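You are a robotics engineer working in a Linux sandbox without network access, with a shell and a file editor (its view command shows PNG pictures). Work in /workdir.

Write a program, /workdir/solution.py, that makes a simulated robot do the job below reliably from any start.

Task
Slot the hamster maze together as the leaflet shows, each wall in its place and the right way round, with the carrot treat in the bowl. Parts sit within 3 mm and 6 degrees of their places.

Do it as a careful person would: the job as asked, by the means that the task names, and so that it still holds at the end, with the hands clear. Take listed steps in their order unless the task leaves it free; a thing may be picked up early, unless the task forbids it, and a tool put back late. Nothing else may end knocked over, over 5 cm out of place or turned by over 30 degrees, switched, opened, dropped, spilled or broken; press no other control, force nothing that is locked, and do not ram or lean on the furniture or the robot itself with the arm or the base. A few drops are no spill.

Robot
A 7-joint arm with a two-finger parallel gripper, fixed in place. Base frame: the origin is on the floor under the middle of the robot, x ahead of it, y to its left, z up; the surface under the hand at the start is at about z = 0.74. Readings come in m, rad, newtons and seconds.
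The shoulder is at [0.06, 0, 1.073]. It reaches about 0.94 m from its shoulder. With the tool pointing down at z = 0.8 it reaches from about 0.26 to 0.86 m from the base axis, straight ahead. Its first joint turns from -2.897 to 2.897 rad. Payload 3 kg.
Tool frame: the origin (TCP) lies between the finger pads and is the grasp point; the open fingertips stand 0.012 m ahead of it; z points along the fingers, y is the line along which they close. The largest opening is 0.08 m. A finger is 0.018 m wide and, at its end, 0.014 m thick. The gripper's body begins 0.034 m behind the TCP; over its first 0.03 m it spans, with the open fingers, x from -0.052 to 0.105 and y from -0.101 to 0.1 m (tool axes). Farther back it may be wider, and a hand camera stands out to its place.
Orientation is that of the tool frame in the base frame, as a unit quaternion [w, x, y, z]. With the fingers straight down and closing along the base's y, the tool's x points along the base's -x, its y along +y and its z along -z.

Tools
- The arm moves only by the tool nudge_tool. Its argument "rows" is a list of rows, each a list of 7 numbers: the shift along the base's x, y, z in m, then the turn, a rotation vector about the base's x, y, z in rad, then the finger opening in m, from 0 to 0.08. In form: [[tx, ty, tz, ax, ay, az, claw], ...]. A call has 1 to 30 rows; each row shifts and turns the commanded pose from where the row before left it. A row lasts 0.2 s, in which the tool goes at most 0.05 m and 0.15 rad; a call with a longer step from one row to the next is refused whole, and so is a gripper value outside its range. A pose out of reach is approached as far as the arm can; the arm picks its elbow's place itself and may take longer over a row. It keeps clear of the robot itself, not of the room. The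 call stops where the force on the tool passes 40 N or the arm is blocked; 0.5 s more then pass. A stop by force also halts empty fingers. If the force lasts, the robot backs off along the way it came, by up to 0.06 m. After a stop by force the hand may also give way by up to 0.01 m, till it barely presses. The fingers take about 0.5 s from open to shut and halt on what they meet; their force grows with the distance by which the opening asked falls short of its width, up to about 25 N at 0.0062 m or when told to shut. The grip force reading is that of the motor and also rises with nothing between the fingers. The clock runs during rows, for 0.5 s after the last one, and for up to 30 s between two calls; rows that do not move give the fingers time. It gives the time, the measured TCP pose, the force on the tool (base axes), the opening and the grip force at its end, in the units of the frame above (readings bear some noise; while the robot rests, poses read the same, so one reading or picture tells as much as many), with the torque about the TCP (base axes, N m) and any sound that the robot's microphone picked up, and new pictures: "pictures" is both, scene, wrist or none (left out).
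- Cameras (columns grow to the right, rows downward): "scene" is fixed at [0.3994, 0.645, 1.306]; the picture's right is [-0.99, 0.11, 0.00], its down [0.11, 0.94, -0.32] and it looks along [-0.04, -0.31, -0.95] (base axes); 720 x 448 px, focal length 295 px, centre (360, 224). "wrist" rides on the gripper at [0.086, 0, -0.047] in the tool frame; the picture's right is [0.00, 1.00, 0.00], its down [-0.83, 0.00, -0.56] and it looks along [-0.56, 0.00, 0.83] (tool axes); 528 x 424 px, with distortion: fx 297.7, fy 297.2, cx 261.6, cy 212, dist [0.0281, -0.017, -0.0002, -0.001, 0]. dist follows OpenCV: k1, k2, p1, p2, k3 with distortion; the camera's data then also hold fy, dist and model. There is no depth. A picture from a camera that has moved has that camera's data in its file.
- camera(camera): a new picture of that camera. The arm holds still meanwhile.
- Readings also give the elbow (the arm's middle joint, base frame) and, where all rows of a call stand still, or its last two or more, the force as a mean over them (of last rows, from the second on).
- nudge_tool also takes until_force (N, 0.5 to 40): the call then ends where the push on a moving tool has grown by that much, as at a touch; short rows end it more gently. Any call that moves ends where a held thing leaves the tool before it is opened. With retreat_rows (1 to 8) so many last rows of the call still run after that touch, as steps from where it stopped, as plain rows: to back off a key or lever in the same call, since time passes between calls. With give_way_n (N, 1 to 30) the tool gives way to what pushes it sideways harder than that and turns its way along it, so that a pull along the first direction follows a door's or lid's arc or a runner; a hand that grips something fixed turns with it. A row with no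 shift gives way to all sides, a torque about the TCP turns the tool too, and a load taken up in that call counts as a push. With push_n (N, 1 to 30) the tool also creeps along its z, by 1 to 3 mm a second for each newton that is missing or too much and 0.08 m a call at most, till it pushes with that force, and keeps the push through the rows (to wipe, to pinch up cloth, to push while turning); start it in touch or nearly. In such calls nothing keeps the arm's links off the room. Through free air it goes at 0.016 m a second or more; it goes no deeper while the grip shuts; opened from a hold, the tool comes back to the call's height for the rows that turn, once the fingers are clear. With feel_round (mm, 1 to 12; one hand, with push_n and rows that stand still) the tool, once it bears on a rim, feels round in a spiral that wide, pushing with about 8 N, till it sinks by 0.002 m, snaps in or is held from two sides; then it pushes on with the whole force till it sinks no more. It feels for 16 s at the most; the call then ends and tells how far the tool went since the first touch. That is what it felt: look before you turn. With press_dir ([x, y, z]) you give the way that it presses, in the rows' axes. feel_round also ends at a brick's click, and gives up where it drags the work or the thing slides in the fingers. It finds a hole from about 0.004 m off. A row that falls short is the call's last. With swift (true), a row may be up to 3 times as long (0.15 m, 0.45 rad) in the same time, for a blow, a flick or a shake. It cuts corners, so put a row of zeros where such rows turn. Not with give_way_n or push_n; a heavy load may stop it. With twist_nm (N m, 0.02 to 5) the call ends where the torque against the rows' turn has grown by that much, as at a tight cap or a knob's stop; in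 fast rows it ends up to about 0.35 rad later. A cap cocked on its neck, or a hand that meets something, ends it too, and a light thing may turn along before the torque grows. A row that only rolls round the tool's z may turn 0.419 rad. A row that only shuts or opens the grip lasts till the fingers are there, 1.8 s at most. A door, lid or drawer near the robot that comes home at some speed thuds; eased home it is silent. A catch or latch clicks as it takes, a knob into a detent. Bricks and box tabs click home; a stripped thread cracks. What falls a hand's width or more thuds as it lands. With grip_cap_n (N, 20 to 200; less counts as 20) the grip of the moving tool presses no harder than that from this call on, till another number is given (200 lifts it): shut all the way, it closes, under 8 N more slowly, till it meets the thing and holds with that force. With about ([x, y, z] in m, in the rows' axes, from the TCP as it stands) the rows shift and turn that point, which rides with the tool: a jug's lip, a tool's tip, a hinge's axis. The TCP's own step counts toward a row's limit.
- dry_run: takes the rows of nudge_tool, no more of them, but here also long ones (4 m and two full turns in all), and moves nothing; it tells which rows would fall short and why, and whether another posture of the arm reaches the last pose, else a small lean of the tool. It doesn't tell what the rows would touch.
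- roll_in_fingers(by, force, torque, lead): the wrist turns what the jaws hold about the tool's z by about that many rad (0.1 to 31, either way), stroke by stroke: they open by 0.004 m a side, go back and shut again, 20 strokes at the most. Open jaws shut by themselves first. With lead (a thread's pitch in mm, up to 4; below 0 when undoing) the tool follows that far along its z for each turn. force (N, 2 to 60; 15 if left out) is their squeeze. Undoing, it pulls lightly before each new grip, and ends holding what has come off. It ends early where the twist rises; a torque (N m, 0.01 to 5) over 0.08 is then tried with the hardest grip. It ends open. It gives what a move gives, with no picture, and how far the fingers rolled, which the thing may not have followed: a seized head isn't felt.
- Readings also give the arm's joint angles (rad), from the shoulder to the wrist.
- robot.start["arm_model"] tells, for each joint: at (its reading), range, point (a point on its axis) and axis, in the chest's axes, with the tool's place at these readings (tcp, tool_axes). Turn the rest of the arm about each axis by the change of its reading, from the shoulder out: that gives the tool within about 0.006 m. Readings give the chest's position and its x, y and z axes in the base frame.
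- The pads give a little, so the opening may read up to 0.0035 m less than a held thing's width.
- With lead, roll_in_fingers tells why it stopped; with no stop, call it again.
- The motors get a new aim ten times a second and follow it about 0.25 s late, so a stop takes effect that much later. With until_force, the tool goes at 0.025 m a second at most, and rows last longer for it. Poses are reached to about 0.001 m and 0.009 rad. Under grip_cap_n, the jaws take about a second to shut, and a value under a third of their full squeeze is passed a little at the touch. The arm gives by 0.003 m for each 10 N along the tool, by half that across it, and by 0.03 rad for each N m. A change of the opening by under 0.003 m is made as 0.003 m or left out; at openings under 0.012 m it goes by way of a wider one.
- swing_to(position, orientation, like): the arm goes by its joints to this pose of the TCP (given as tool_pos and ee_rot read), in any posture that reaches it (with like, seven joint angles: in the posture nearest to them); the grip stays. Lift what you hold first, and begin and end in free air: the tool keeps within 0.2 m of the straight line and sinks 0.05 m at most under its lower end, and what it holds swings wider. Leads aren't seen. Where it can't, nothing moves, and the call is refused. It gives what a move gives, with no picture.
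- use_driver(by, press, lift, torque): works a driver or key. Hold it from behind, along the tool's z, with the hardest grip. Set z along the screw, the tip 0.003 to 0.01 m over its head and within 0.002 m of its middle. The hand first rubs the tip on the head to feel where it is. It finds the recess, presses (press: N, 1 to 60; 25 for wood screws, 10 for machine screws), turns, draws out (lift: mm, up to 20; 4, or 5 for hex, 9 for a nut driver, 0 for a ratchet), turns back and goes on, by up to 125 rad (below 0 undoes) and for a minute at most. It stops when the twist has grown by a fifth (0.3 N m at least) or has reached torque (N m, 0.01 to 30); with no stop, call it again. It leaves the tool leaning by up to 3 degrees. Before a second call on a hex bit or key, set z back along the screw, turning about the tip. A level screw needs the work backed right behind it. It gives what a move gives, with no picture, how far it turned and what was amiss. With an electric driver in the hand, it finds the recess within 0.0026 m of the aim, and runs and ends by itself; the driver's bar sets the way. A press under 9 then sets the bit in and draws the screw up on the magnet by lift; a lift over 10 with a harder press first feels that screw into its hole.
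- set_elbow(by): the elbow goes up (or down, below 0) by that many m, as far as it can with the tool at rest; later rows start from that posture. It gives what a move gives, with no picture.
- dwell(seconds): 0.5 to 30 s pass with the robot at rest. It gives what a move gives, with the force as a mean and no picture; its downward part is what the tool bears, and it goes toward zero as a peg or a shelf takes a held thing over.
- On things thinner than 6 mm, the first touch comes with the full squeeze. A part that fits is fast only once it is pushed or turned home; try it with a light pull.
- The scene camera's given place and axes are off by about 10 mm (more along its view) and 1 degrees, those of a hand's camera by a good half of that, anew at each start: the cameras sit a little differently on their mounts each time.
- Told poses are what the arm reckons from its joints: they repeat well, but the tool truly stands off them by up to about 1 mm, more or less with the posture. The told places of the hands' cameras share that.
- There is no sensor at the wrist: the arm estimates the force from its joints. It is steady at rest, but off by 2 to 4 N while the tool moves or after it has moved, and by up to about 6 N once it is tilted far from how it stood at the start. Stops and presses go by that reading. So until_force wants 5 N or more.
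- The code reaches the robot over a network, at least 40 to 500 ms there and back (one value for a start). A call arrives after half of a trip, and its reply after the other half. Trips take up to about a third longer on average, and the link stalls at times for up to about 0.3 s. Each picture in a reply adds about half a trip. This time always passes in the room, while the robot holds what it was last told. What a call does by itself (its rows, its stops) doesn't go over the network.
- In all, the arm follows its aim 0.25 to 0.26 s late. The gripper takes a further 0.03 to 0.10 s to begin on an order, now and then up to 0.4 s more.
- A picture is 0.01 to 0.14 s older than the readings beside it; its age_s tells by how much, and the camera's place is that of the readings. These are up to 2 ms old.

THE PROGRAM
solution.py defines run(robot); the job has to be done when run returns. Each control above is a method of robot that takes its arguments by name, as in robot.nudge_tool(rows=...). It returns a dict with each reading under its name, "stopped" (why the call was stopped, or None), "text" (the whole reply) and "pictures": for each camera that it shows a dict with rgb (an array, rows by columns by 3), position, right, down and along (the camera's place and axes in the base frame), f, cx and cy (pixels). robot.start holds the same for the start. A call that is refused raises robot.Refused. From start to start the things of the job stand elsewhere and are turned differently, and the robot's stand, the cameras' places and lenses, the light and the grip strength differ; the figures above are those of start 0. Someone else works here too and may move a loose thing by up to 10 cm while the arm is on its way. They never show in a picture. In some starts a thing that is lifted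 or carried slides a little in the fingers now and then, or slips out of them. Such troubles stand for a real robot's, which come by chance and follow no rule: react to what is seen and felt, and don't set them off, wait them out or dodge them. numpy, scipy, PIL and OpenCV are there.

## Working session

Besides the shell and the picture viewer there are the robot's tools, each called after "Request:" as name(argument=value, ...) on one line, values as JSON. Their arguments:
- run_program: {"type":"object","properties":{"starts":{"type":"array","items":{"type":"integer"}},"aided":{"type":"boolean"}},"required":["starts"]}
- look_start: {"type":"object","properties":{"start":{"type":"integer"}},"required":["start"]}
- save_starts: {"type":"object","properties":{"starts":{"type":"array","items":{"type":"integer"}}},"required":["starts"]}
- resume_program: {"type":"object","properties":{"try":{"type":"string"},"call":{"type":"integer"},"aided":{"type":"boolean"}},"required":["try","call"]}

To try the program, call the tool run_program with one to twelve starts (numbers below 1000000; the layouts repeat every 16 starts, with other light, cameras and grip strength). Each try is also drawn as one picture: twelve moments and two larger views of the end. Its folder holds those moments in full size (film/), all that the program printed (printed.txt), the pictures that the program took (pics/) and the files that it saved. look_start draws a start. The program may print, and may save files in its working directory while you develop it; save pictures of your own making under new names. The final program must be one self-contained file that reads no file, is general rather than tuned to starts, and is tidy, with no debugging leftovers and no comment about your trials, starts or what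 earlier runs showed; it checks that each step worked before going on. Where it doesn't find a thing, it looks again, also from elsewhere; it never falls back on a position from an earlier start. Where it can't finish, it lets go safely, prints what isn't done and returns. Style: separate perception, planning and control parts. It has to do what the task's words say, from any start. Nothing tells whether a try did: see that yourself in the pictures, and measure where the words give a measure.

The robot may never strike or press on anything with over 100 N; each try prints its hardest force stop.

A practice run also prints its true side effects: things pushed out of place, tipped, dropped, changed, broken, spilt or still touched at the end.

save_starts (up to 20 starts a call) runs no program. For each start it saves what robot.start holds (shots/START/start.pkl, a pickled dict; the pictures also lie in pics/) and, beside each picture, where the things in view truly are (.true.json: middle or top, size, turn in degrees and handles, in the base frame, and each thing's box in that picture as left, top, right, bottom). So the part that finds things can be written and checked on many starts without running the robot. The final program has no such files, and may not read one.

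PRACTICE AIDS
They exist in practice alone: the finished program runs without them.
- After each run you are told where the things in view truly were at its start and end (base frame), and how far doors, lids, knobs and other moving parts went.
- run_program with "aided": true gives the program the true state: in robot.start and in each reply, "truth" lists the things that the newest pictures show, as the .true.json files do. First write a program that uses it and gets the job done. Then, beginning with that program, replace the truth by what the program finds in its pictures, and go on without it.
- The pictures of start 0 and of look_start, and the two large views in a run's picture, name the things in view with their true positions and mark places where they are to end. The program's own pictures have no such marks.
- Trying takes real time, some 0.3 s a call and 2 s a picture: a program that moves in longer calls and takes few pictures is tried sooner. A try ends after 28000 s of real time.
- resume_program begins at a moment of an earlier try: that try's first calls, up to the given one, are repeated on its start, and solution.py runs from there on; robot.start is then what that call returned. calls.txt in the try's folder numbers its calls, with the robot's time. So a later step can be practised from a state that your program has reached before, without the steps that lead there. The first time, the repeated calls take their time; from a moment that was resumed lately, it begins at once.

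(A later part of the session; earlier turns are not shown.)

```bash
cd /workdir; ls; wc -l src/*
```

```text
build.sh
d1.py
d2.py
d_one.py
d_pry.py
d_x.py
dc.py
dev.py
dev_drop.py
dev_look.py
dev_wall.py
e.py
ed.py
geo.py
last.py
lg.sh
lint.py
lq.sh
lw.pkl
mkres.py
mont.py
old
pics
runs
shots
sol.py
solution.py
src
start0
t_all.py
t_b.py
t_bowl.py
t_bowl2.py
t_c.py
t_car.py
t_car2.py
t_cf2.py
t_conf.py
t_fw.py
t_gx.py
t_held.py
t_lay.py
t_lw.py
t_mv.py
t_obj.py
t_ov.py
t_p.py
t_plan.py
t_post.py
t_post2.py
t_post3.py
t_pry.py
t_q6.py
t_rail.py
t_reach.py
t_slide.py
t_slot.py
t_surv.py
t_track.py
t_true.py
t_x.py
t_y.py
tl.py
v
xlib.py
xsetup.py
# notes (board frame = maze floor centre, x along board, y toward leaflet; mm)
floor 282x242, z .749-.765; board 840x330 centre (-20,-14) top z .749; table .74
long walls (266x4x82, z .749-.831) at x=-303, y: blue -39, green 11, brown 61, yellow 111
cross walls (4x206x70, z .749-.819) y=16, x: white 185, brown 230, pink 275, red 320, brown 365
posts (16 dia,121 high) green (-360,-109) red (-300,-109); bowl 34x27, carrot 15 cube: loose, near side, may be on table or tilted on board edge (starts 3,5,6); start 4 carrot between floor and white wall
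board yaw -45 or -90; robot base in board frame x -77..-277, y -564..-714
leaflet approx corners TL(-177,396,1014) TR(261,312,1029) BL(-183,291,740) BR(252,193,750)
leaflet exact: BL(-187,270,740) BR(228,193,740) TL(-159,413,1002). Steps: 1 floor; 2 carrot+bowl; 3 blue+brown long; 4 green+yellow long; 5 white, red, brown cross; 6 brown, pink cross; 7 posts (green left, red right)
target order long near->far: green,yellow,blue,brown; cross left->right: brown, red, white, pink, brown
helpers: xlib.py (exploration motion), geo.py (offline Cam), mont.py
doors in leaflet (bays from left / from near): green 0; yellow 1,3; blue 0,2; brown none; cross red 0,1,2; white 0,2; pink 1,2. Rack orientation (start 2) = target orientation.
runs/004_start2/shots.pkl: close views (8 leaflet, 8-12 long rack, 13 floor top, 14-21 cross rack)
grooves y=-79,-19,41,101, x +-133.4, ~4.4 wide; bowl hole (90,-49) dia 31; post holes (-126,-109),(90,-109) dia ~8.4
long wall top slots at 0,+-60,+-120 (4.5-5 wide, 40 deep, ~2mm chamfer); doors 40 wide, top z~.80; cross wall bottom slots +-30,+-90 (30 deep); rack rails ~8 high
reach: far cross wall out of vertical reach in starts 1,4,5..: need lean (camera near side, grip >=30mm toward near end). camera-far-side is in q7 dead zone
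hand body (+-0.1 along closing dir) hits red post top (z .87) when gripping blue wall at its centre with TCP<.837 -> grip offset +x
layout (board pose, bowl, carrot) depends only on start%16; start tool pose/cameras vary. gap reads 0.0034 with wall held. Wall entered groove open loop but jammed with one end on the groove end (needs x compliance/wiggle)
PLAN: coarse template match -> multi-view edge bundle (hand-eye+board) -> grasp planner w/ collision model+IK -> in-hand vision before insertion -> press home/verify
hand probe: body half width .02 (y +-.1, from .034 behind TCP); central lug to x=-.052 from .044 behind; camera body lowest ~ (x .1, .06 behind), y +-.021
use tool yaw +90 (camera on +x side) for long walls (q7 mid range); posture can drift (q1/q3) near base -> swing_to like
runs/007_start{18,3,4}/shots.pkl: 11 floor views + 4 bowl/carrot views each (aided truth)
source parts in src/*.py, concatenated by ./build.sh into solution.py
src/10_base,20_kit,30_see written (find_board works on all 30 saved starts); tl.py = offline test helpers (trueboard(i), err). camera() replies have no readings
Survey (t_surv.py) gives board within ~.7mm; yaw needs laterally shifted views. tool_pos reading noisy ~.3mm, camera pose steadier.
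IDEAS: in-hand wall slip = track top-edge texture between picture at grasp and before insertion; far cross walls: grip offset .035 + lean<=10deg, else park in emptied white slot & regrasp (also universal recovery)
src/50_plan,60_arm written; xsetup.py = experiment helpers. run 008 (start 15): all 4 long walls + white cross wall went in with vision alignment, low force
groove lateral tolerance ~+-.7mm (rests on top otherwise), x +-2..3; no friction fit; walls pivot in fingers at ~.2Nm; jam = one end on floor top (pressing doesn't help, shift toward low end). Long walls lean up to 2deg after release, cross wall chamfers cope. Vertical stiffness ~2N/mm. joint stick-slip +-.7mm/.25deg so alignment loop limit-cycles
dry_run reply text: 'every row is in reach' / 'would fall short: ...'
   108 src/10_base.py
   174 src/20_kit.py
   365 src/30_see.py
   529 src/40_parts.py
   524 src/50_plan.py
    99 src/60_arm.py
   672 src/70_job.py
  2471 total
```

```bash
cd /workdir; cat src/70_job.py
```

```text
# ----------------------------------------------------------------------------------------------
# The job
# ----------------------------------------------------------------------------------------------

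FLOOR_VIEWS = [viewpoint((0, -0.02, 0), 0.30, 0, -10 * DEG), viewpoint((0.11, -0.04, 0), 0.27, 0, -25 * DEG),
               viewpoint((-0.11, -0.04, 0), 0.27, 0, -25 * DEG), viewpoint((0, -0.02, 0), 0.22, 90 * DEG),
               viewpoint((0, -0.02, 0), 0.22, -45 * DEG)]
RACK_VIEWS = {LONG: camera_at((-0.303, -0.09, 0.235)), CROSS: camera_at((0.14, 0.0, 0.195), -90 * DEG)}
OVERVIEWS = {shape: [viewpoint((x, 0.01, 0), 0.40, 0, lean * DEG, swing * DEG)
                     for lean, swing in ((-3, 16), (-22, -16))]
             for shape, x in ((LONG, -0.15), (CROSS, 0.13))}
SEARCH_PLACES = np.array([(x, y, BOARD_Z) for y in (-0.15, 0.05) for x in (-0.22, 0.17, 0.0, -0.42, 0.38)])
ATTEMPTS = 12
SEATED, SWING_HEIGHT = 0.0025, 0.35


class Job:
    """Builds the maze. It keeps track of where each part is, and has perception, planning and the arm work together.

    `latest` holds the overviews that are still up to date, and `before` those from before a wall was moved.
    """

    def __init__(self, robot):
        self.start = robot.start
        self.arm, self.reach = Arm(robot), Reach(robot.start)
        self.parts, self.done = leaflet_parts(), []
        self.survey = self.held = None
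        self.latest, self.before = {}, {}
        kinds = (self.walls(LONG), RACKS[LONG]), (self.walls(CROSS), RACKS[CROSS]), (self.posts(), POST_STANDS)
        for kind, frames in kinds:
            for part, frame in zip(kind, frames):
                part.frame = frame

    def walls(self, shape):
        return [part for part in self.parts if isinstance(part, Wall) and part.shape is shape]

    def posts(self):
        return [part for part in self.parts if isinstance(part, Post)]

    def others(self, *parts):
        return [box for other in self.parts if other not in parts and other.frame is not None
                for box in other.boxes(other.frame)]

    def alike(self, post):
        return [wall_box(wall.shape, wall.frame, 0.002) for wall in self.walls(LONG) + self.walls(CROSS)
                if wall.colour == post.colour]

    def obstacles(self, part=None):
        return fixed_boxes() + self.others(part)

    # Getting about

    def way_to(self, goal):
        """The way up, across and down to a pose, over everything on the board.

        Small parts would roll off the table if they fell far or near its edge. So the bowl and the carrot are
        carried low, and a post over the middle of the board.
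        """
        arm, part = self.arm, self.held and self.held.part
        corners = [arm.aim, goal]
        if isinstance(part, Post) and abs(goal[0, 3] - arm.aim[0, 3]) > 0.05:
            inner = [shifted(tool, max(-0.01 - tool[1, 3], 0) * EY) for tool in corners]
            corners[1:1] = [tool for tool in inner if self.reach.joints(at_height(tool, 0.22)) is not None]
        way = [arm.aim] + [tool for leg in pairwise(corners) for tool in self.reach.route(*leg, 0.015)]
        sags = (0, self.held.sag) if part else ()
        load = [box for sag in sags for box in part.boxes(shifted(self.held.in_hand, sag * EZ))]
        heights = travel_heights(way, arm.opening, load, self.obstacles(part))
        if isinstance(part, (Bowl, Carrot)):
            return [at_height(tool, z) for tool, z in zip(way, ndimage.maximum_filter1d(heights, 5))] + [goal]
        corners = [at_height(tool, max(heights.max(), tool[2, 3])) for tool in corners]
        return [corners[0]] + [tool for leg in pairwise(corners) for tool in self.reach.route(*leg)] + [goal]

    def travel(self, goal):
        """Goes to a pose. If a joint comes to its end on the way, the arm is lifted and swung into a better posture."""
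        arm = self.arm
        stopped = arm.move(*self.way_to(goal), rest=2)
        if stopped == arm.OUT_OF_REACH and (above := self.reach.easy(at_height(goal, SWING_HEIGHT))) is not None:
            arm.move(*self.reach.lifted(arm.joints, SWING_HEIGHT))
            if arm.tool[2, 3] > SWING_HEIGHT - 0.08:
                arm.swing(above, self.reach.joints(above))
                stopped = arm.move(*self.way_to(goal), rest=2)
        if stopped:
            raise Trouble(f"the arm was stopped on its way ({stopped})")
        arm.settle()

    def go_to_look(self, tools):
        """Goes to the first of these poses that can be reached, or near it."""
        for tool in tools:
            tool = self.reach.easy(tool)
            if tool is not None:
                least, = travel_heights([tool], self.arm.opening, [], self.obstacles())
                return self.travel(at_height(tool, max(tool[2, 3], least)))
        raise Trouble("a place to look from is out of reach")

    def look(self, part=None):
        return self.survey.sighted(self.survey.view(self.arm.look(), self.others(part)))

    def look_at(self, point, distance, yaw, part=None, swing=0.0):
        """A view of a point, with the wrist near a given yaw, from where nothing known is in the way if that can be."""
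        tools = [viewpoint(point, distance, yaw + turn * DEG, lean * DEG, swing)
                 for lean in (0, -24) for turn in (0, 30, -30, 60, -60, 90, -90)]
        around = point + 0.01 * np.array([EX, -EX, EY, -EY])
        self.go_to_look(sorted(tools, key=lambda tool: hidden(self.others(part), tool @ MOUNT, around).sum()))
        return self.look(part)

    def look_twice(self, part, distance):
        point, yaw = apply(part.frame, part.middle), yaw_of(self.arm.aim)
        return [self.look_at(point, distance, yaw, part, swing * DEG) for swing in (-20, 20)]

    def overview(self, rack, part=None):
        """Two views of the maze and a rack, always from the same places. They also show whether anything has slid."""
        pictures = []
        for tool in OVERVIEWS[rack]:
            self.go_to_look([tool])
            pictures.append(self.arm.look())
        move = self.survey.follow(pictures, self.others(part))
        self.set_board(self.survey.board)
        for placed in self.done:
            placed.frame = move @ placed.frame
        self.latest = {rack: [self.survey.view(picture, self.others(part)) for picture in pictures]}
        return [self.survey.sighted(view) for view in self.latest[rack]]

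    # Finding things

    def set_board(self, board):
        self.arm.frame = self.reach.board = board

    def find_maze_floor(self):
        """Finds the board roughly in the first pictures, and then exactly from several places over the maze floor."""
        arm = self.arm
        pictures = [Picture(self.start["pictures"][name], arm.gap) for name in ("scene", "wrist")]
        self.set_board(find_board(pictures, arm.tool))
        for _ in range(3):
            pictures = []
            for tool in FLOOR_VIEWS:
                self.go_to_look([tool, FLOOR_VIEWS[0]])
                pictures.append(arm.look())
                if len(pictures) == 1:
                    self.set_board(match_floor(pictures[0], arm.frame))
            boards = [arm.frame @ pose(grooves * (GROOVE_Y[1] - GROOVE_Y[0]) * EY) for grooves in (0, -1, 1)]
            surveys = [Survey(pictures, board, self.others()) for board in boards]
            self.survey = max(surveys, key=lambda survey: survey.quality)
            self.set_board(self.survey.board)
            if self.survey.quality > 0.65:
                return
        raise Trouble("The maze floor was not found.")

    def read_rack(self, shape):
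        """Tells which wall stands where in a rack, and which way round."""
        views = self.overview(shape)
        self.go_to_look([RACK_VIEWS[shape]])
        close = self.look()
        walls, slots = self.walls(shape), RACKS[shape]
        colours = np.array([wall_colour(close, shape, slot) for slot in slots])
        misfit = np.linalg.norm(np.array([PAINTS[wall.colour] for wall in walls])[:, None] - colours, axis=2)
        for wall, k in zip(walls, linear_sum_assignment(misfit)[1]):
            wall.frame = slots[k]
        for wall in walls:
            for view in views + [close]:
                view.blockers = self.others(wall) + finger_boxes(view.tool, view.picture.gap, 0.001)
            wall.frame = wall.rest = right_way_round(wall, close, place_in_slot(views + [close], shape, wall.frame))

    def read_stands(self):
        """Tells which post is in which stand."""
        self.go_to_look([viewpoint(np.mean([stand[:3, 3] for stand in POST_STANDS], axis=0) + 0.066 * EZ, 0.22)])
        view = self.look()
        redness = [hues(view.colours(apply(stand, POST_HEAD_Z * EZ))[0])[0] for stand in POST_STANDS]
        for post in self.posts():
            post.frame = POST_STANDS[(np.argmax if post.colour == "red" else np.argmin)(redness)]

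    def find_small(self, part, near):
        """Looks for the bowl, the carrot or a post, first near a point and then all over the board."""
        locate = {Bowl: locate_bowl, Carrot: locate_carrot, Post: locate_post}[type(part)]
        for place in sorted(SEARCH_PLACES, key=lambda place: np.linalg.norm(place - near)):
            views = []
            for swing in (-12, 12) if isinstance(part, Post) else (0,):
                self.go_to_look([viewpoint(place, 0.3 + 0.04 * isinstance(part, Post), swing=swing * DEG)])
                views.append(self.look(part))
            spots = head_spots(part, self.alike(part), *views) if isinstance(part, Post) else ground_spots(part, *views)
            for spot in spots[:3]:
                close = [self.look_at(spot, 0.18, 30 * DEG, part, swing * DEG) for swing in (-15, 15)]
                frame, share = locate(part, views + close, spot)
                if share > 0.4:
                    return frame
        return None

    def read_slot(self, wall, slot):
        """The pose of a wall that stands in a rack slot."""
        views = self.overview(wall.shape, wall)
        self.go_to_look([RACK_VIEWS[wall.shape]])
        return place_in_slot(views + [self.look(wall)], wall.shape, slot)

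    def find_wall(self, wall):
        """Looks for a wall where it came from, and then wherever its paint newly shows."""
        for rack, before in self.before.items():
            views = self.overview(rack, wall)
            if rack is wall.shape and still_there(wall, views, before):
                return self.read_slot(wall, slot_at(wall.rest))
            rough = search_wall(wall, views, before)
            frame = self.look_over(wall, views, rough) if on_table(rough[:3, 3]) else None
            if frame is not None:
                return frame
        return None

    def look_over(self, wall, views, rough):
        """The pose of a wall that is near a rough pose, from these views and closer ones, or None."""
        for yaw, enough in ((30, 0.65), (-60, 0.45)):
            middle = apply(rough, wall.middle)
            views += [self.look_at(middle, 0.27, yaw * DEG, wall, swing * DEG) for swing in (-22, 22)]
            frame, share = locate_wall(wall, views, rough)
            if share > enough:
                return frame
        return None

    def find(self, part):
        """Finds a part again, beginning where it was last seen."""
        last, part.frame = part.frame, None
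        if last is not None and not isinstance(part, Wall):
            self.overview(LONG)
        near = SEARCH_PLACES[int(isinstance(part, Carrot))] if last is None else apply(last, part.middle)
        part.frame = self.find_wall(part) if isinstance(part, Wall) else self.find_small(part, near)
        if part.frame is None:
            raise Trouble(f"the {part.name} was not found")

    def check(self, part):
        """Looks whether a part is where it was left, and notes its pose. Returns whether it is."""
        if isinstance(part, Carrot):
            bowl = self.parts[0]
            return carrot_in_bowl(part, self.look_at(part.frame[:3, 3], 0.16, yaw_of(self.arm.aim), part), bowl.frame)
        views = self.overview(part.shape, part) if isinstance(part, Wall) else self.look_twice(part, 0.17)
        frame, share = confirm(part, views, part.frame)
        if share > 0.3:
            part.frame = frame
        return share > 0.3

    # Moving a part

    def clasp(self, part):
        if self.arm.grip(0.0):
            raise Trouble(f"the {part.name} stood in the way of a finger")
        if not part.least_gap < self.arm.gap < 1.5 * part.width:
            raise Trouble(f"the {part.name} is not in the fingers")

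    def take(self, part, hold):
        """Grips a part and lifts it a little. A part that is not held in a rack is first checked to be still there."""
        arm, self.latest = self.arm, {}
        arm.opening = open_width(part)
        self.travel(shifted(part.frame @ hold, 0.042 * (part.frame[:3, 2] if isinstance(part, Wall) else EZ)))
        if not isinstance(part, Wall):
            view = self.survey.view(arm.look(), self.others(part))
            if view.shows(box_points(part.boxes(part.frame)[-1], 0.005)).mean() > 0.8:
                spread = (0.001, 0.001, 0.0003, 0, 0, 0)
                frame, share = fit_pose(cues_of(part, [view]), [part.frame], spread, part.middle)
                if share < 0.3:
                    raise Trouble(f"the {part.name} is no longer where it was")
                part.frame = frame
                arm.move(shifted(frame @ hold, 0.030 * EZ), rest=0)
        if arm.move(part.frame @ hold, pace=0.01, until_force=6):
            raise Trouble(f"the fingers met something at the {part.name}")
        self.clasp(part)
        if not isinstance(part, Wall):
            part.rest = as_held(part, part.frame, hold)
        self.held = follow(part, self.survey.view(arm.look(), []))
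        arm.move(shifted(arm.aim, way_out(part)), pace=0.008, rest=0)

    def carry_over(self, goal, height):
        self.travel(shifted(goal, (height + self.held.sag + 0.01) * EZ) @ inverse(self.held.in_hand))

    def release(self, frame):
        arm, part, self.held = self.arm, self.held.part, None
        part.frame = frame
        arm.grip(max(arm.gap, part.width) + LOOSE)
        arm.move(shifted(arm.aim, 0.04 * EZ), pace=0.01, rest=0)

    def sight_load(self):
        """Where the held part is now."""
        part = self.held.part
        if self.arm.gap < part.least_gap:
            raise Trouble("it slipped out of the fingers")
        view = self.survey.view(self.arm.look(), self.others(part))
        if not self.held.measure(view):
            raise Trouble("it slid in the fingers")
        frame = view.tool @ self.held.in_hand
        view.blockers += part.boxes(frame)
        over_floor = ground_level(frame[:3, 3]) == 0
        part.frame = self.survey.sighted(view, floor=over_floor, rails=not over_floor).tool @ self.held.in_hand
        return part.frame

    def bring(self, target, rounds):
        """Moves the held part to a pose, by sight."""
        arm = self.arm
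< truncated lines 292-351 >
                return goal
            if rises.max() < entry / 3 or rises.min() < SEATED and rises.max() < min(entry, 0.012) - 0.0015:
                return part.frame
            arm.move(shifted(arm.aim, (entry + 0.008 - rises.min()) * EZ), pace=0.01, rest=2)
        if isinstance(part, Wall):
            self.overview(part.shape, part)
        raise Trouble(f"the {part.name} does not go into its place")

    def press_home(self, wall):
        """Presses on a wall that stands too high in its place, its higher end first, and feels how high it is then."""
        arm, home, rises = self.arm, nearest_home(wall, self.survey.floor), []
        arm.opening = 0.0
        spots = [(wall.shape.bays[k], 0, wall.shape.height + FINGERTIP) for k in (0, -1)]
        for spot in sorted(spots, key=lambda spot: -apply(wall.frame, spot)[2]):
            top = apply(home, spot)
            tool = min((tool_down(top, yaw * DEG) for yaw in range(-135, 180, 45)),
                       key=lambda tool: strain(shifted(tool, 0.004 * EZ), [0.0], self.obstacles(wall), self.reach)
                       + awkward(tool, self.reach))
            self.travel(at_height(tool, apply(wall.frame, spot)[2] + 0.02))
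            arm.lower(top[2] - 0.004, 12.0)
            arm.press(15.0)
            rises.append(arm.tool[2, 3] - top[2])
            arm.move(shifted(arm.aim, 0.02 * EZ), rest=0)
        wall.frame = shifted(home, max(*rises, 0.0) * EZ)

    def straighten(self, post):
        """Sets a post that leans in its hole upright, by shutting the fingers on its head."""
        arm, home = self.arm, nearest_home(post, self.survey.floor)
        yaw = np.arctan2(post.frame[1, 2], post.frame[0, 2])
        tool = min((tool_down(apply(home, POST_HEAD_Z * EZ), yaw + turn) for turn in (0, np.pi)),
                   key=lambda tool: awkward(tool, self.reach))
        arm.opening = post.width + 0.024
        self.travel(shifted(tool, 0.04 * EZ))
        miss = difference(arm.aim, self.look().tool)[0]
        arm.move(shifted(tool, miss), pace=0.01, until_force=6)
        arm.grip(0.0)
        arm.grip(post.width + LOOSE)
        arm.move(shifted(arm.aim, 0.04 * EZ), pace=0.01, rest=0)
        post.frame = home

    def plan_home(self, part):
        candidates = [(cost, hold) for cost, hold in holds(part) if in_sight(part, hold)]
        return plan_carry(part, candidates, homes(part, self.survey.floor), self.obstacles(part), self.reach)

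    def carry_home(self, part, hold, goal):
        self.take(part, hold)
        self.carry_over(goal, part.entry)
        self.release(self.seat(goal, part.entry))

    # After a mishap

    def handy_slots(self, wall):
        """The free rack slots, first those from which a wall can be carried home."""
        def rank(slot):
            return self.planned_at(wall, slot, self.plan_home) is None, np.linalg.norm(slot[:2, 3])

        return sorted(free_slots(wall, self.others(wall)), key=rank)

    def rack(self):
        """Stands the held wall in the rack. It is first pressed on a rail, which sets it level in the fingers."""
        arm, wall, depth = self.arm, self.held.part, RAIL_Z - BOARD_Z
        in_hands = self.held.in_hand, self.held.gripped
        for along, in_hand, slot in product((0, 0.02, -0.02), in_hands, self.handy_slots(wall)):
            self.held.in_hand, hold, slot = in_hand, inverse(in_hand), slot @ pose(along * EX)
            if feasible(slot @ hold, [wall.width + LOOSE], self.obstacles(wall), self.reach):
                break
        else:
            raise Trouble(f"no slot can be reached with the {wall.name}")
        on_rail = slot @ pose((0, np.mean(RAIL_SIDES), depth))
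        self.carry_over(on_rail, 0.0)
        arm.lower((on_rail @ hold)[2, 3] - 0.012, 6.0)
        arm.press(10.0)
        view = self.survey.view(arm.look(), [])
        wall.frame = on_rail
        self.held = follow(wall, view)
        arm.move(shifted(arm.aim, 0.008 * EZ), pace=0.008, rest=2)
        self.seat(slot, depth)
        self.release(slot)
        wall.frame = self.read_slot(wall, slot)

    def set_down(self):
        """Lowers the held part where it is until it rests on something, and lets go."""
        arm = self.arm
        arm.lower((at_height(self.held.part.home, TABLE_Z) @ inverse(self.held.in_hand))[2, 3], 5.0)
        self.release(arm.tool @ self.held.in_hand)

    def put_back(self):
        """Puts a small part back where it was taken from."""
        part = self.held.part
        self.carry_over(part.rest, part.entry)
        if isinstance(part, Post) and tilt(part.rest) < 10 * DEG:
            self.release(self.seat(part.rest, part.entry + 0.002))
        else:
            self.set_down()

    def let_go(self):
        """Frees the hand after a mishap. Returns whether the part's place is known afterwards."""
        arm, part = self.arm, self.held and self.held.part
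        try:
            if isinstance(part, Wall) and part.least_gap < arm.gap < 1.5 * part.width:
                self.rack()
                return True
            if part and arm.gap > part.least_gap:
                (self.set_down if isinstance(part, Wall) else self.put_back)()
        except Trouble as trouble:
            print(f"{part.name}: {trouble}")
            if self.held and arm.gap > part.least_gap:
                self.set_down()
        if self.held:
            part.frame, self.held = arm.tool @ self.held.in_hand, None
        arm.grip(min(arm.gap + 0.02, WIDE_OPEN))
        arm.move(at_height(arm.aim, max(arm.aim[2, 3], 0.16)))
        return False

    # Small parts that can't be taken where they are

    def planned_at(self, part, frame, plan):
        """The plan that there would be for a part if it were at another pose."""
        frame, part.frame = part.frame, frame
        result = plan(part)
        part.frame = frame
        return result

    def rake(self, part, plan):
        """Slides a small part to a place for which there is a plan, with a post that then goes back where it was."""
        arm = self.arm
        post = min((post for post in self.posts() if post is not part),
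                   key=lambda post: np.linalg.norm(post.frame[:3, 3] - part.frame[:3, 3]))
        obstacles = fixed_boxes() + self.others(part, post)
        rakes = list(islice(plan_rakes(part, post, obstacles, self.reach), 12))
        if not rakes:
            raise Trouble(f"the {part.name} can't be reached")
        hold, way, end = next((rake for rake in rakes if self.planned_at(part, rake[2], plan)), rakes[0])
        self.take(post, hold)
        self.carry_over(way[0], BOWL_HEIGHT)
        self.bring(shifted(way[0], (BOWL_HEIGHT + 0.01) * EZ), 2)
        if not arm.lower((way[0] @ inverse(self.held.in_hand))[2, 3]):
            arm.move(*(shifted(arm.aim, frame[:3, 3] - way[0][:3, 3]) for frame in way[1:]), pace=0.03, until_force=7)
            part.frame = end
        self.put_back()

    def rearrange(self, part, plan):
        """Puts a part down anew as planned, or first slides it to where that can be done."""
        planned = plan(part)
        if planned:
            hold, goal = planned
            self.take(part, hold)
            self.travel(shifted(goal @ inverse(self.held.in_hand), 0.015 * EZ))
            self.set_down()
        else:
            self.rake(part, plan)
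        return False

    # Fallen walls

    def plan_pinch(self, wall):
        return plan_pinch(wall, free_slots(wall, self.others(wall)), self.obstacles(wall), self.reach)

    def plan_lifting(self, wall, holds_of):
        @cache
        def places():
            return [place for place in trestle_places(wall, self.survey.floor)
                    if self.planned_at(wall, place, self.plan_pinch)]

        obstacles = self.obstacles(wall)
        return plan_lifting(holds_of(wall, obstacles), places, obstacles, self.reach) if lying(wall.frame) else None

    def lift_clear(self):
        """Raises the held wall a little, and aside if it would catch on something on its way up."""
        arm, wall = self.arm, self.held.part
        raised = shifted(arm.aim, 0.015 * EZ)
        aside = way_up(raised, arm.gap, wall_box(wall.shape, self.held.in_hand), self.obstacles(wall))
        if arm.move(raised, shifted(raised, aside + 0.005 * EZ), pace=0.008, until_force=6):
            raise Trouble(f"the {wall.name} is caught on something")

    def pinch(self, wall, tool, opening, hold):
        """Takes a fallen wall by its faces and stands it in the rack. It lines up with the fingers as they rise."""
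        arm = self.arm
        arm.opening = opening
        self.travel(shifted(tool, 0.04 * wall.frame[:3, 2]))
        if arm.move(tool, pace=0.01, until_force=6):
            raise Trouble(f"the fingers met something at the {wall.name}")
        arm.grip(0.0)
        arm.move(shifted(tool, 0.015 * EZ), pace=0.008)
        if arm.move(shifted(arm.aim, -wall.shape.height * tool[2, 2] * EZ), pace=0.01, until_force=6):
            raise Trouble(f"the {wall.name} is caught on something")
        self.clasp(wall)
        self.held = Held(wall, inverse(hold))
        self.lift_clear()
        self.rack()

    def lay_on_trestle(self, wall, tool, hold, width, place):
        """Lifts a lying wall by its edges onto the standing walls, where it can be taken by its faces."""
        arm = self.arm
        arm.opening = edge_opening(width)
        self.travel(shifted(tool, 0.04 * EZ))
        tool = shifted(tool, difference(arm.aim, self.look(wall).tool)[0])
        if arm.move(shifted(tool, 0.008 * EZ), pace=0.01, until_force=6):
            raise Trouble(f"the fingers met something at the {wall.name}")
        arm.lower(tool[2, 3] - 0.006, 5.0, pace=0.001)
        arm.grip(0.0)
        if abs(arm.gap - width) > 0.005:
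            raise Trouble(f"the {wall.name} is not in the fingers")
        self.held = Held(wall, inverse(hold))
        arm.move(shifted(arm.aim, 0.008 * EZ), pace=0.008)
        self.lift_clear()
        self.carry_over(place, 0.0)
        self.set_down()
        self.follow_up(wall)

    def shove(self, wall, first, last, end):
        """Pushes a fallen wall along with the shut fingers."""
        arm = self.arm
        arm.opening = 0.0
        self.travel(shifted(first, 0.04 * EZ))
        arm.move(first, last, pace=0.008, until_force=5)
        wall.frame = shifted(end, difference(arm.aim, last)[0] * (1, 1, 0))
        back_off = 0.003 * unit(first[:3, 3] - last[:3, 3])
        arm.move(shifted(arm.aim, back_off), shifted(arm.aim, 0.04 * EZ), pace=0.01, rest=0)
        self.follow_up(wall)

    def follow_up(self, wall):
        """Looks where a fallen wall has got to after it was moved."""
        frame = self.look_over(wall, self.overview(wall.shape, wall), wall.frame)
        if frame is None:
            raise Trouble(f"the {wall.name} is not where it was put")
        wall.frame = frame

    def rescue(self, wall):
        """One step toward standing a fallen wall in its rack again: by the surest means, or a shove that allows it."""
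        if CROSS not in self.before:
            self.before[CROSS] = self.overview(CROSS, wall)
        self.latest, shoves = {}, plan_shoves(wall, self.obstacles(wall), self.reach)
        for plan, act in ((self.plan_pinch, self.pinch),
                          (partial(self.plan_lifting, holds_of=edge_holds), self.lay_on_trestle),
                          (partial(self.plan_lifting, holds_of=slit_holds), self.lay_on_trestle)):
            if planned := plan(wall):
                return act(wall, *planned)
            for shove in shoves:
                if self.planned_at(wall, shove[2], plan):
                    return self.shove(wall, *shove)
        others = self.others(wall)
        at_present = openness(wall, wall.frame, others)
        shoves = [shove for shove in shoves if openness(wall, shove[2], others) > at_present + 0.005]
        if not shoves:
            raise Trouble(f"the {wall.name} can't be reached")
        self.shove(wall, *max(shoves, key=lambda shove: openness(wall, shove[2], others)))

    # The order of work

    def advance(self, part):
        """Takes one step toward bringing a part home. Returns whether its place is known afterwards."""
        obstacles = self.obstacles(part)
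        if isinstance(part, (Wall, Post)) and above_home(part, self.survey.floor):
            (self.press_home if isinstance(part, Wall) else self.straighten)(part)
            return self.check(part)
        if isinstance(part, Wall):
            if slot_at(part.frame) is None:
                self.rescue(part)
                return True
            self.before, part.rest = {part.shape: self.latest.get(part.shape) or self.overview(part.shape)}, part.frame
        if isinstance(part, Bowl) and tilt(part.frame) > 50 * DEG:
            return self.rearrange(part, lambda bowl: plan_tipping(bowl, obstacles, self.reach))
        if plan := self.plan_home(part):
            self.carry_home(part, *plan)
            return self.check(part)
        if isinstance(part, Post):
            places = [place for place in resting_places(part, obstacles)
                      if self.planned_at(part, place, self.plan_home)]
            return self.rearrange(part, lambda post: plan_carry(post, holds(post), places, obstacles, self.reach))
        if not isinstance(part, Wall):
            self.rake(part, self.plan_home)
            return False
        plan = plan_carry(part, holds(part), self.handy_slots(part)[:1], obstacles, self.reach)
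        if not plan:
            raise Trouble(f"the {part.name} can't be reached")
        self.take(part, plan[0])
        self.rack()
        return True

    def fit(self, part):
        """Brings a part home, whatever happens to it on the way. Returns whether it is there."""
        known = part.frame is not None
        for _ in range(ATTEMPTS):
            try:
                if not known:
                    self.find(part)
                if at_home(part, self.survey.floor):
                    return True
                known = self.advance(part)
            except Trouble as trouble:
                print(f"{part.name}: {trouble}")
                known = self.let_go()
                if part.frame is None:
                    break
        return False

    def prepare(self):
        self.find_maze_floor()
        for shape in (CROSS, LONG):
            self.read_rack(shape)
        self.read_stands()

    def build(self):
        self.prepare()
        for part in self.parts:
            if part not in self.done:
                if not self.fit(part):
                    break
                self.done.append(part)
        self.go_to_look(FLOOR_VIEWS)


def run(robot):
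    job = Job(robot)
    try:
        job.build()
    except Trouble as trouble:
        print(trouble)
    left = [part.name for part in job.parts if part not in job.done]
    print(f"Not in place: {', '.join(left)}." if left else "The maze is complete.")
```

```bash
cd /workdir; sed -n 288,354p src/70_job.py; cat src/60_arm.py
```

```text
    def bring(self, target, rounds):
        """Moves the held part to a pose, by sight."""
        arm = self.arm
        for _ in range(rounds):
            frame = self.sight_load()
            shift, turn = difference(target, frame)
            if np.abs(shift[:2]).max() < 0.0003 and np.abs(turn).max() < 0.15 * DEG and abs(shift[2]) < 0.002:
                break
            if arm.move(shifted(turned(arm.aim, turn, frame[:3, 3]), shift), pace=0.015, rest=2, until_force=12):
                raise Trouble("it met something on its way")

    # Setting a part into its place

    def work_in(self, goal, along, across):
        """Rubs the held part to and fro under a light push so that it drops in."""
        tool, yaw = self.arm.aim, 0.3 * across / 0.1 * isinstance(self.held.part, Wall)
        steps = [(0, across, 0), (along, 0, yaw), (0, -across, 0), (-along, 0, -yaw), (0, across / 2, 0), (0, 0, 0)]
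        way = [shifted(turned(tool, turn * EZ, goal[:3, 3]), goal[:3, :2] @ (x, y)) for x, y, turn in steps]
        self.arm.rub(way, 5.0)

    def rises(self, goal):
        """How far each lower corner of the held part is above its place."""
        part = self.held.part
        if isinstance(part, Wall):
            return apply(inverse(goal) @ self.sight_load(), np.outer((-1, 1), part.shape.half * EX))[:, 2]
        return np.full(2, (self.arm.tool @ self.held.in_hand)[2, 3] - goal[2, 3])

    def sink(self, goal, entry):
        """Pushes the held part down into its place for as long as it makes headway. Returns its corners' rises."""
        arm, part = self.arm, self.held.part
        force, rises = 9.0 if isinstance(part, Wall) else 6.0, np.full(2, np.inf)
        for tries_left in (3, 2, 1, 0):
            seated = (goal @ inverse(self.held.in_hand))[2, 3]
            if arm.aim[2, 3] < seated + 0.025 or not arm.lower(seated + 0.008, force):
                arm.lower(seated - 0.005, force, pace=0.002)
            before, rises = rises, self.rises(goal)
            caught_on_end = entry < 0.02 and np.ptp(rises) > 0.004
            stuck = rises.sum() > before.sum() - 0.002 and not caught_on_end
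            if rises.max() < SEATED or isinstance(part, Post) or stuck or not tries_left:
                break
            if caught_on_end:
                nudge = (0.0012 * np.sign(rises[0] - rises[1]), 0, 0.004)
                arm.move(shifted(arm.aim, goal[:3, :3] @ nudge), rest=2)
            elif rises.max() < min(entry - 0.004, 0.025):
                self.work_in(goal, 0.0005, 0.0005)
            else:
                self.work_in(goal, 0.0012, 0.0015)
        return rises

    def seat(self, goal, entry):
        """Sets the held part, from above, into a place that it enters by `entry`. Returns the pose it has got to.

        A wall that sticks deep in the other walls' slits is left there, as drawing it out would lift them too.
        """
        arm, part = self.arm, self.held.part
        hover = shifted(goal, (entry + 0.004) * EZ)
        for along, across in np.array(part.aims) * MM:
            self.bring(hover @ pose((along, across, 0)), 3)
            if isinstance(part, Carrot):
                arm.lower((goal @ inverse(self.held.in_hand))[2, 3])
                return goal
            rises = self.sink(goal, entry)
            if rises.max() < (SEATED if isinstance(part, Wall) else entry / 2):
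                return goal
            if rises.max() < entry / 3 or rises.min() < SEATED and rises.max() < min(entry, 0.012) - 0.0015:
                return part.frame
# ----------------------------------------------------------------------------------------------
# Control
# ----------------------------------------------------------------------------------------------

class Arm:
    """Moves the tool. Poses and forces are in `frame`: the base frame at first, later the board's."""

    GIVE, TURN_A_ROW, OUT_OF_REACH = 0.0004, 0.14, "out of reach"

    def __init__(self, robot):
        self.robot, self.reply = robot, robot.start
        self.frame = np.eye(4)
        self.commanded = tool_pose(self.reply)
        self.opening = min(self.reply["finger_gap"], 0.08)

    @property
    def tool(self):
        return inverse(self.frame) @ tool_pose(self.reply)

    @property
    def aim(self):
        return inverse(self.frame) @ self.commanded

    @property
    def force(self):
        return self.frame[:3, :3].T @ self.reply.get("mean force", self.reply["contact_force"])

    @property
    def gap(self):
        return self.reply["finger_gap"]

    @property
    def joints(self):
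        return np.array(self.reply["joint angles"])

    def call(self, control, **arguments):
        try:
            return control(**arguments)
        except self.robot.Refused as refusal:
            self.commanded = tool_pose(self.reply)
            raise Trouble(f"the robot refused a call ({refusal})") from refusal

    def move(self, *poses, pace=0.04, rest=1, **options):
        """Goes straight through the poses at up to `pace` m a row. Returns why it was stopped, or None."""
        rows = []
        for target in poses:
            shift, rotvec = difference(self.frame @ target, self.commanded)
            count = max(1, int(np.ceil(max(np.linalg.norm(shift) / pace, np.linalg.norm(rotvec) / self.TURN_A_ROW))))
            shares = np.r_[0.5, np.ones(count - 1), 0.5] / count if count > 1 else [1.0]
            rows += [[*(share * shift), *(share * rotvec), self.opening] for share in shares]
            self.commanded = self.frame @ target
        rows = np.array(rows + [[0] * 6 + [self.opening]] * rest, float)
        for part in np.array_split(rows, -(-len(rows) // 30)):
            self.reply = self.call(self.robot.nudge_tool, rows=part.tolist(), **options)
            stopped = self.reply["stopped"] or (self.OUT_OF_REACH if self.OUT_OF_REACH in self.reply["text"] else None)
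            if stopped:
                self.commanded = tool_pose(self.reply)
                if "left the tool" in stopped:
                    raise Trouble("it slipped out of the fingers")
                return stopped
        return None

    def swing(self, target, joints):
        """Goes to a pose by the joints, into the posture that is nearest to the given one."""
        goal = self.frame @ target
        x, y, z, w = Rotation.from_matrix(goal[:3, :3]).as_quat().tolist()
        self.reply = self.call(self.robot.swing_to, position=goal[:3, 3].tolist(), orientation=[w, x, y, z],
                               like=joints.tolist())
        self.commanded = tool_pose(self.reply)

    def lower(self, z, force=6.0, pace=0.005):
        """Goes straight down to a height, or until the tool meets something. Returns whether it met something."""
        return bool(self.move(at_height(self.aim, z), pace=pace, until_force=force))

    def rub(self, poses, force):
        """Goes through the poses while it presses down with a steady force."""
        self.move(*poses, push_n=force, press_dir=[0, 0, -1], rest=2)
        self.commanded = shifted(tool_pose(self.reply), -force * self.GIVE * EZ)

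    def press(self, force):
        self.rub([self.aim] * 8, force)

    def grip(self, opening):
        self.opening = opening
        return self.move()

    def settle(self):
        """In free air: brings the elbow back up if it has wandered aside, and the tool to its aim if it has drifted."""
        if abs(self.joints[2]) > 0.7:
            self.reply = self.call(self.robot.set_elbow, by=0.2)
        aim, (shift, turn) = self.aim, difference(self.aim, self.tool)
        if np.linalg.norm(shift) > 0.0015 or np.linalg.norm(turn) > 0.7 * DEG:
            self.commanded = tool_pose(self.reply)
            self.move(aim, rest=2)

    def look(self):
        return Picture(self.call(self.robot.camera, camera="wrist")["pictures"]["wrist"], self.gap)
```

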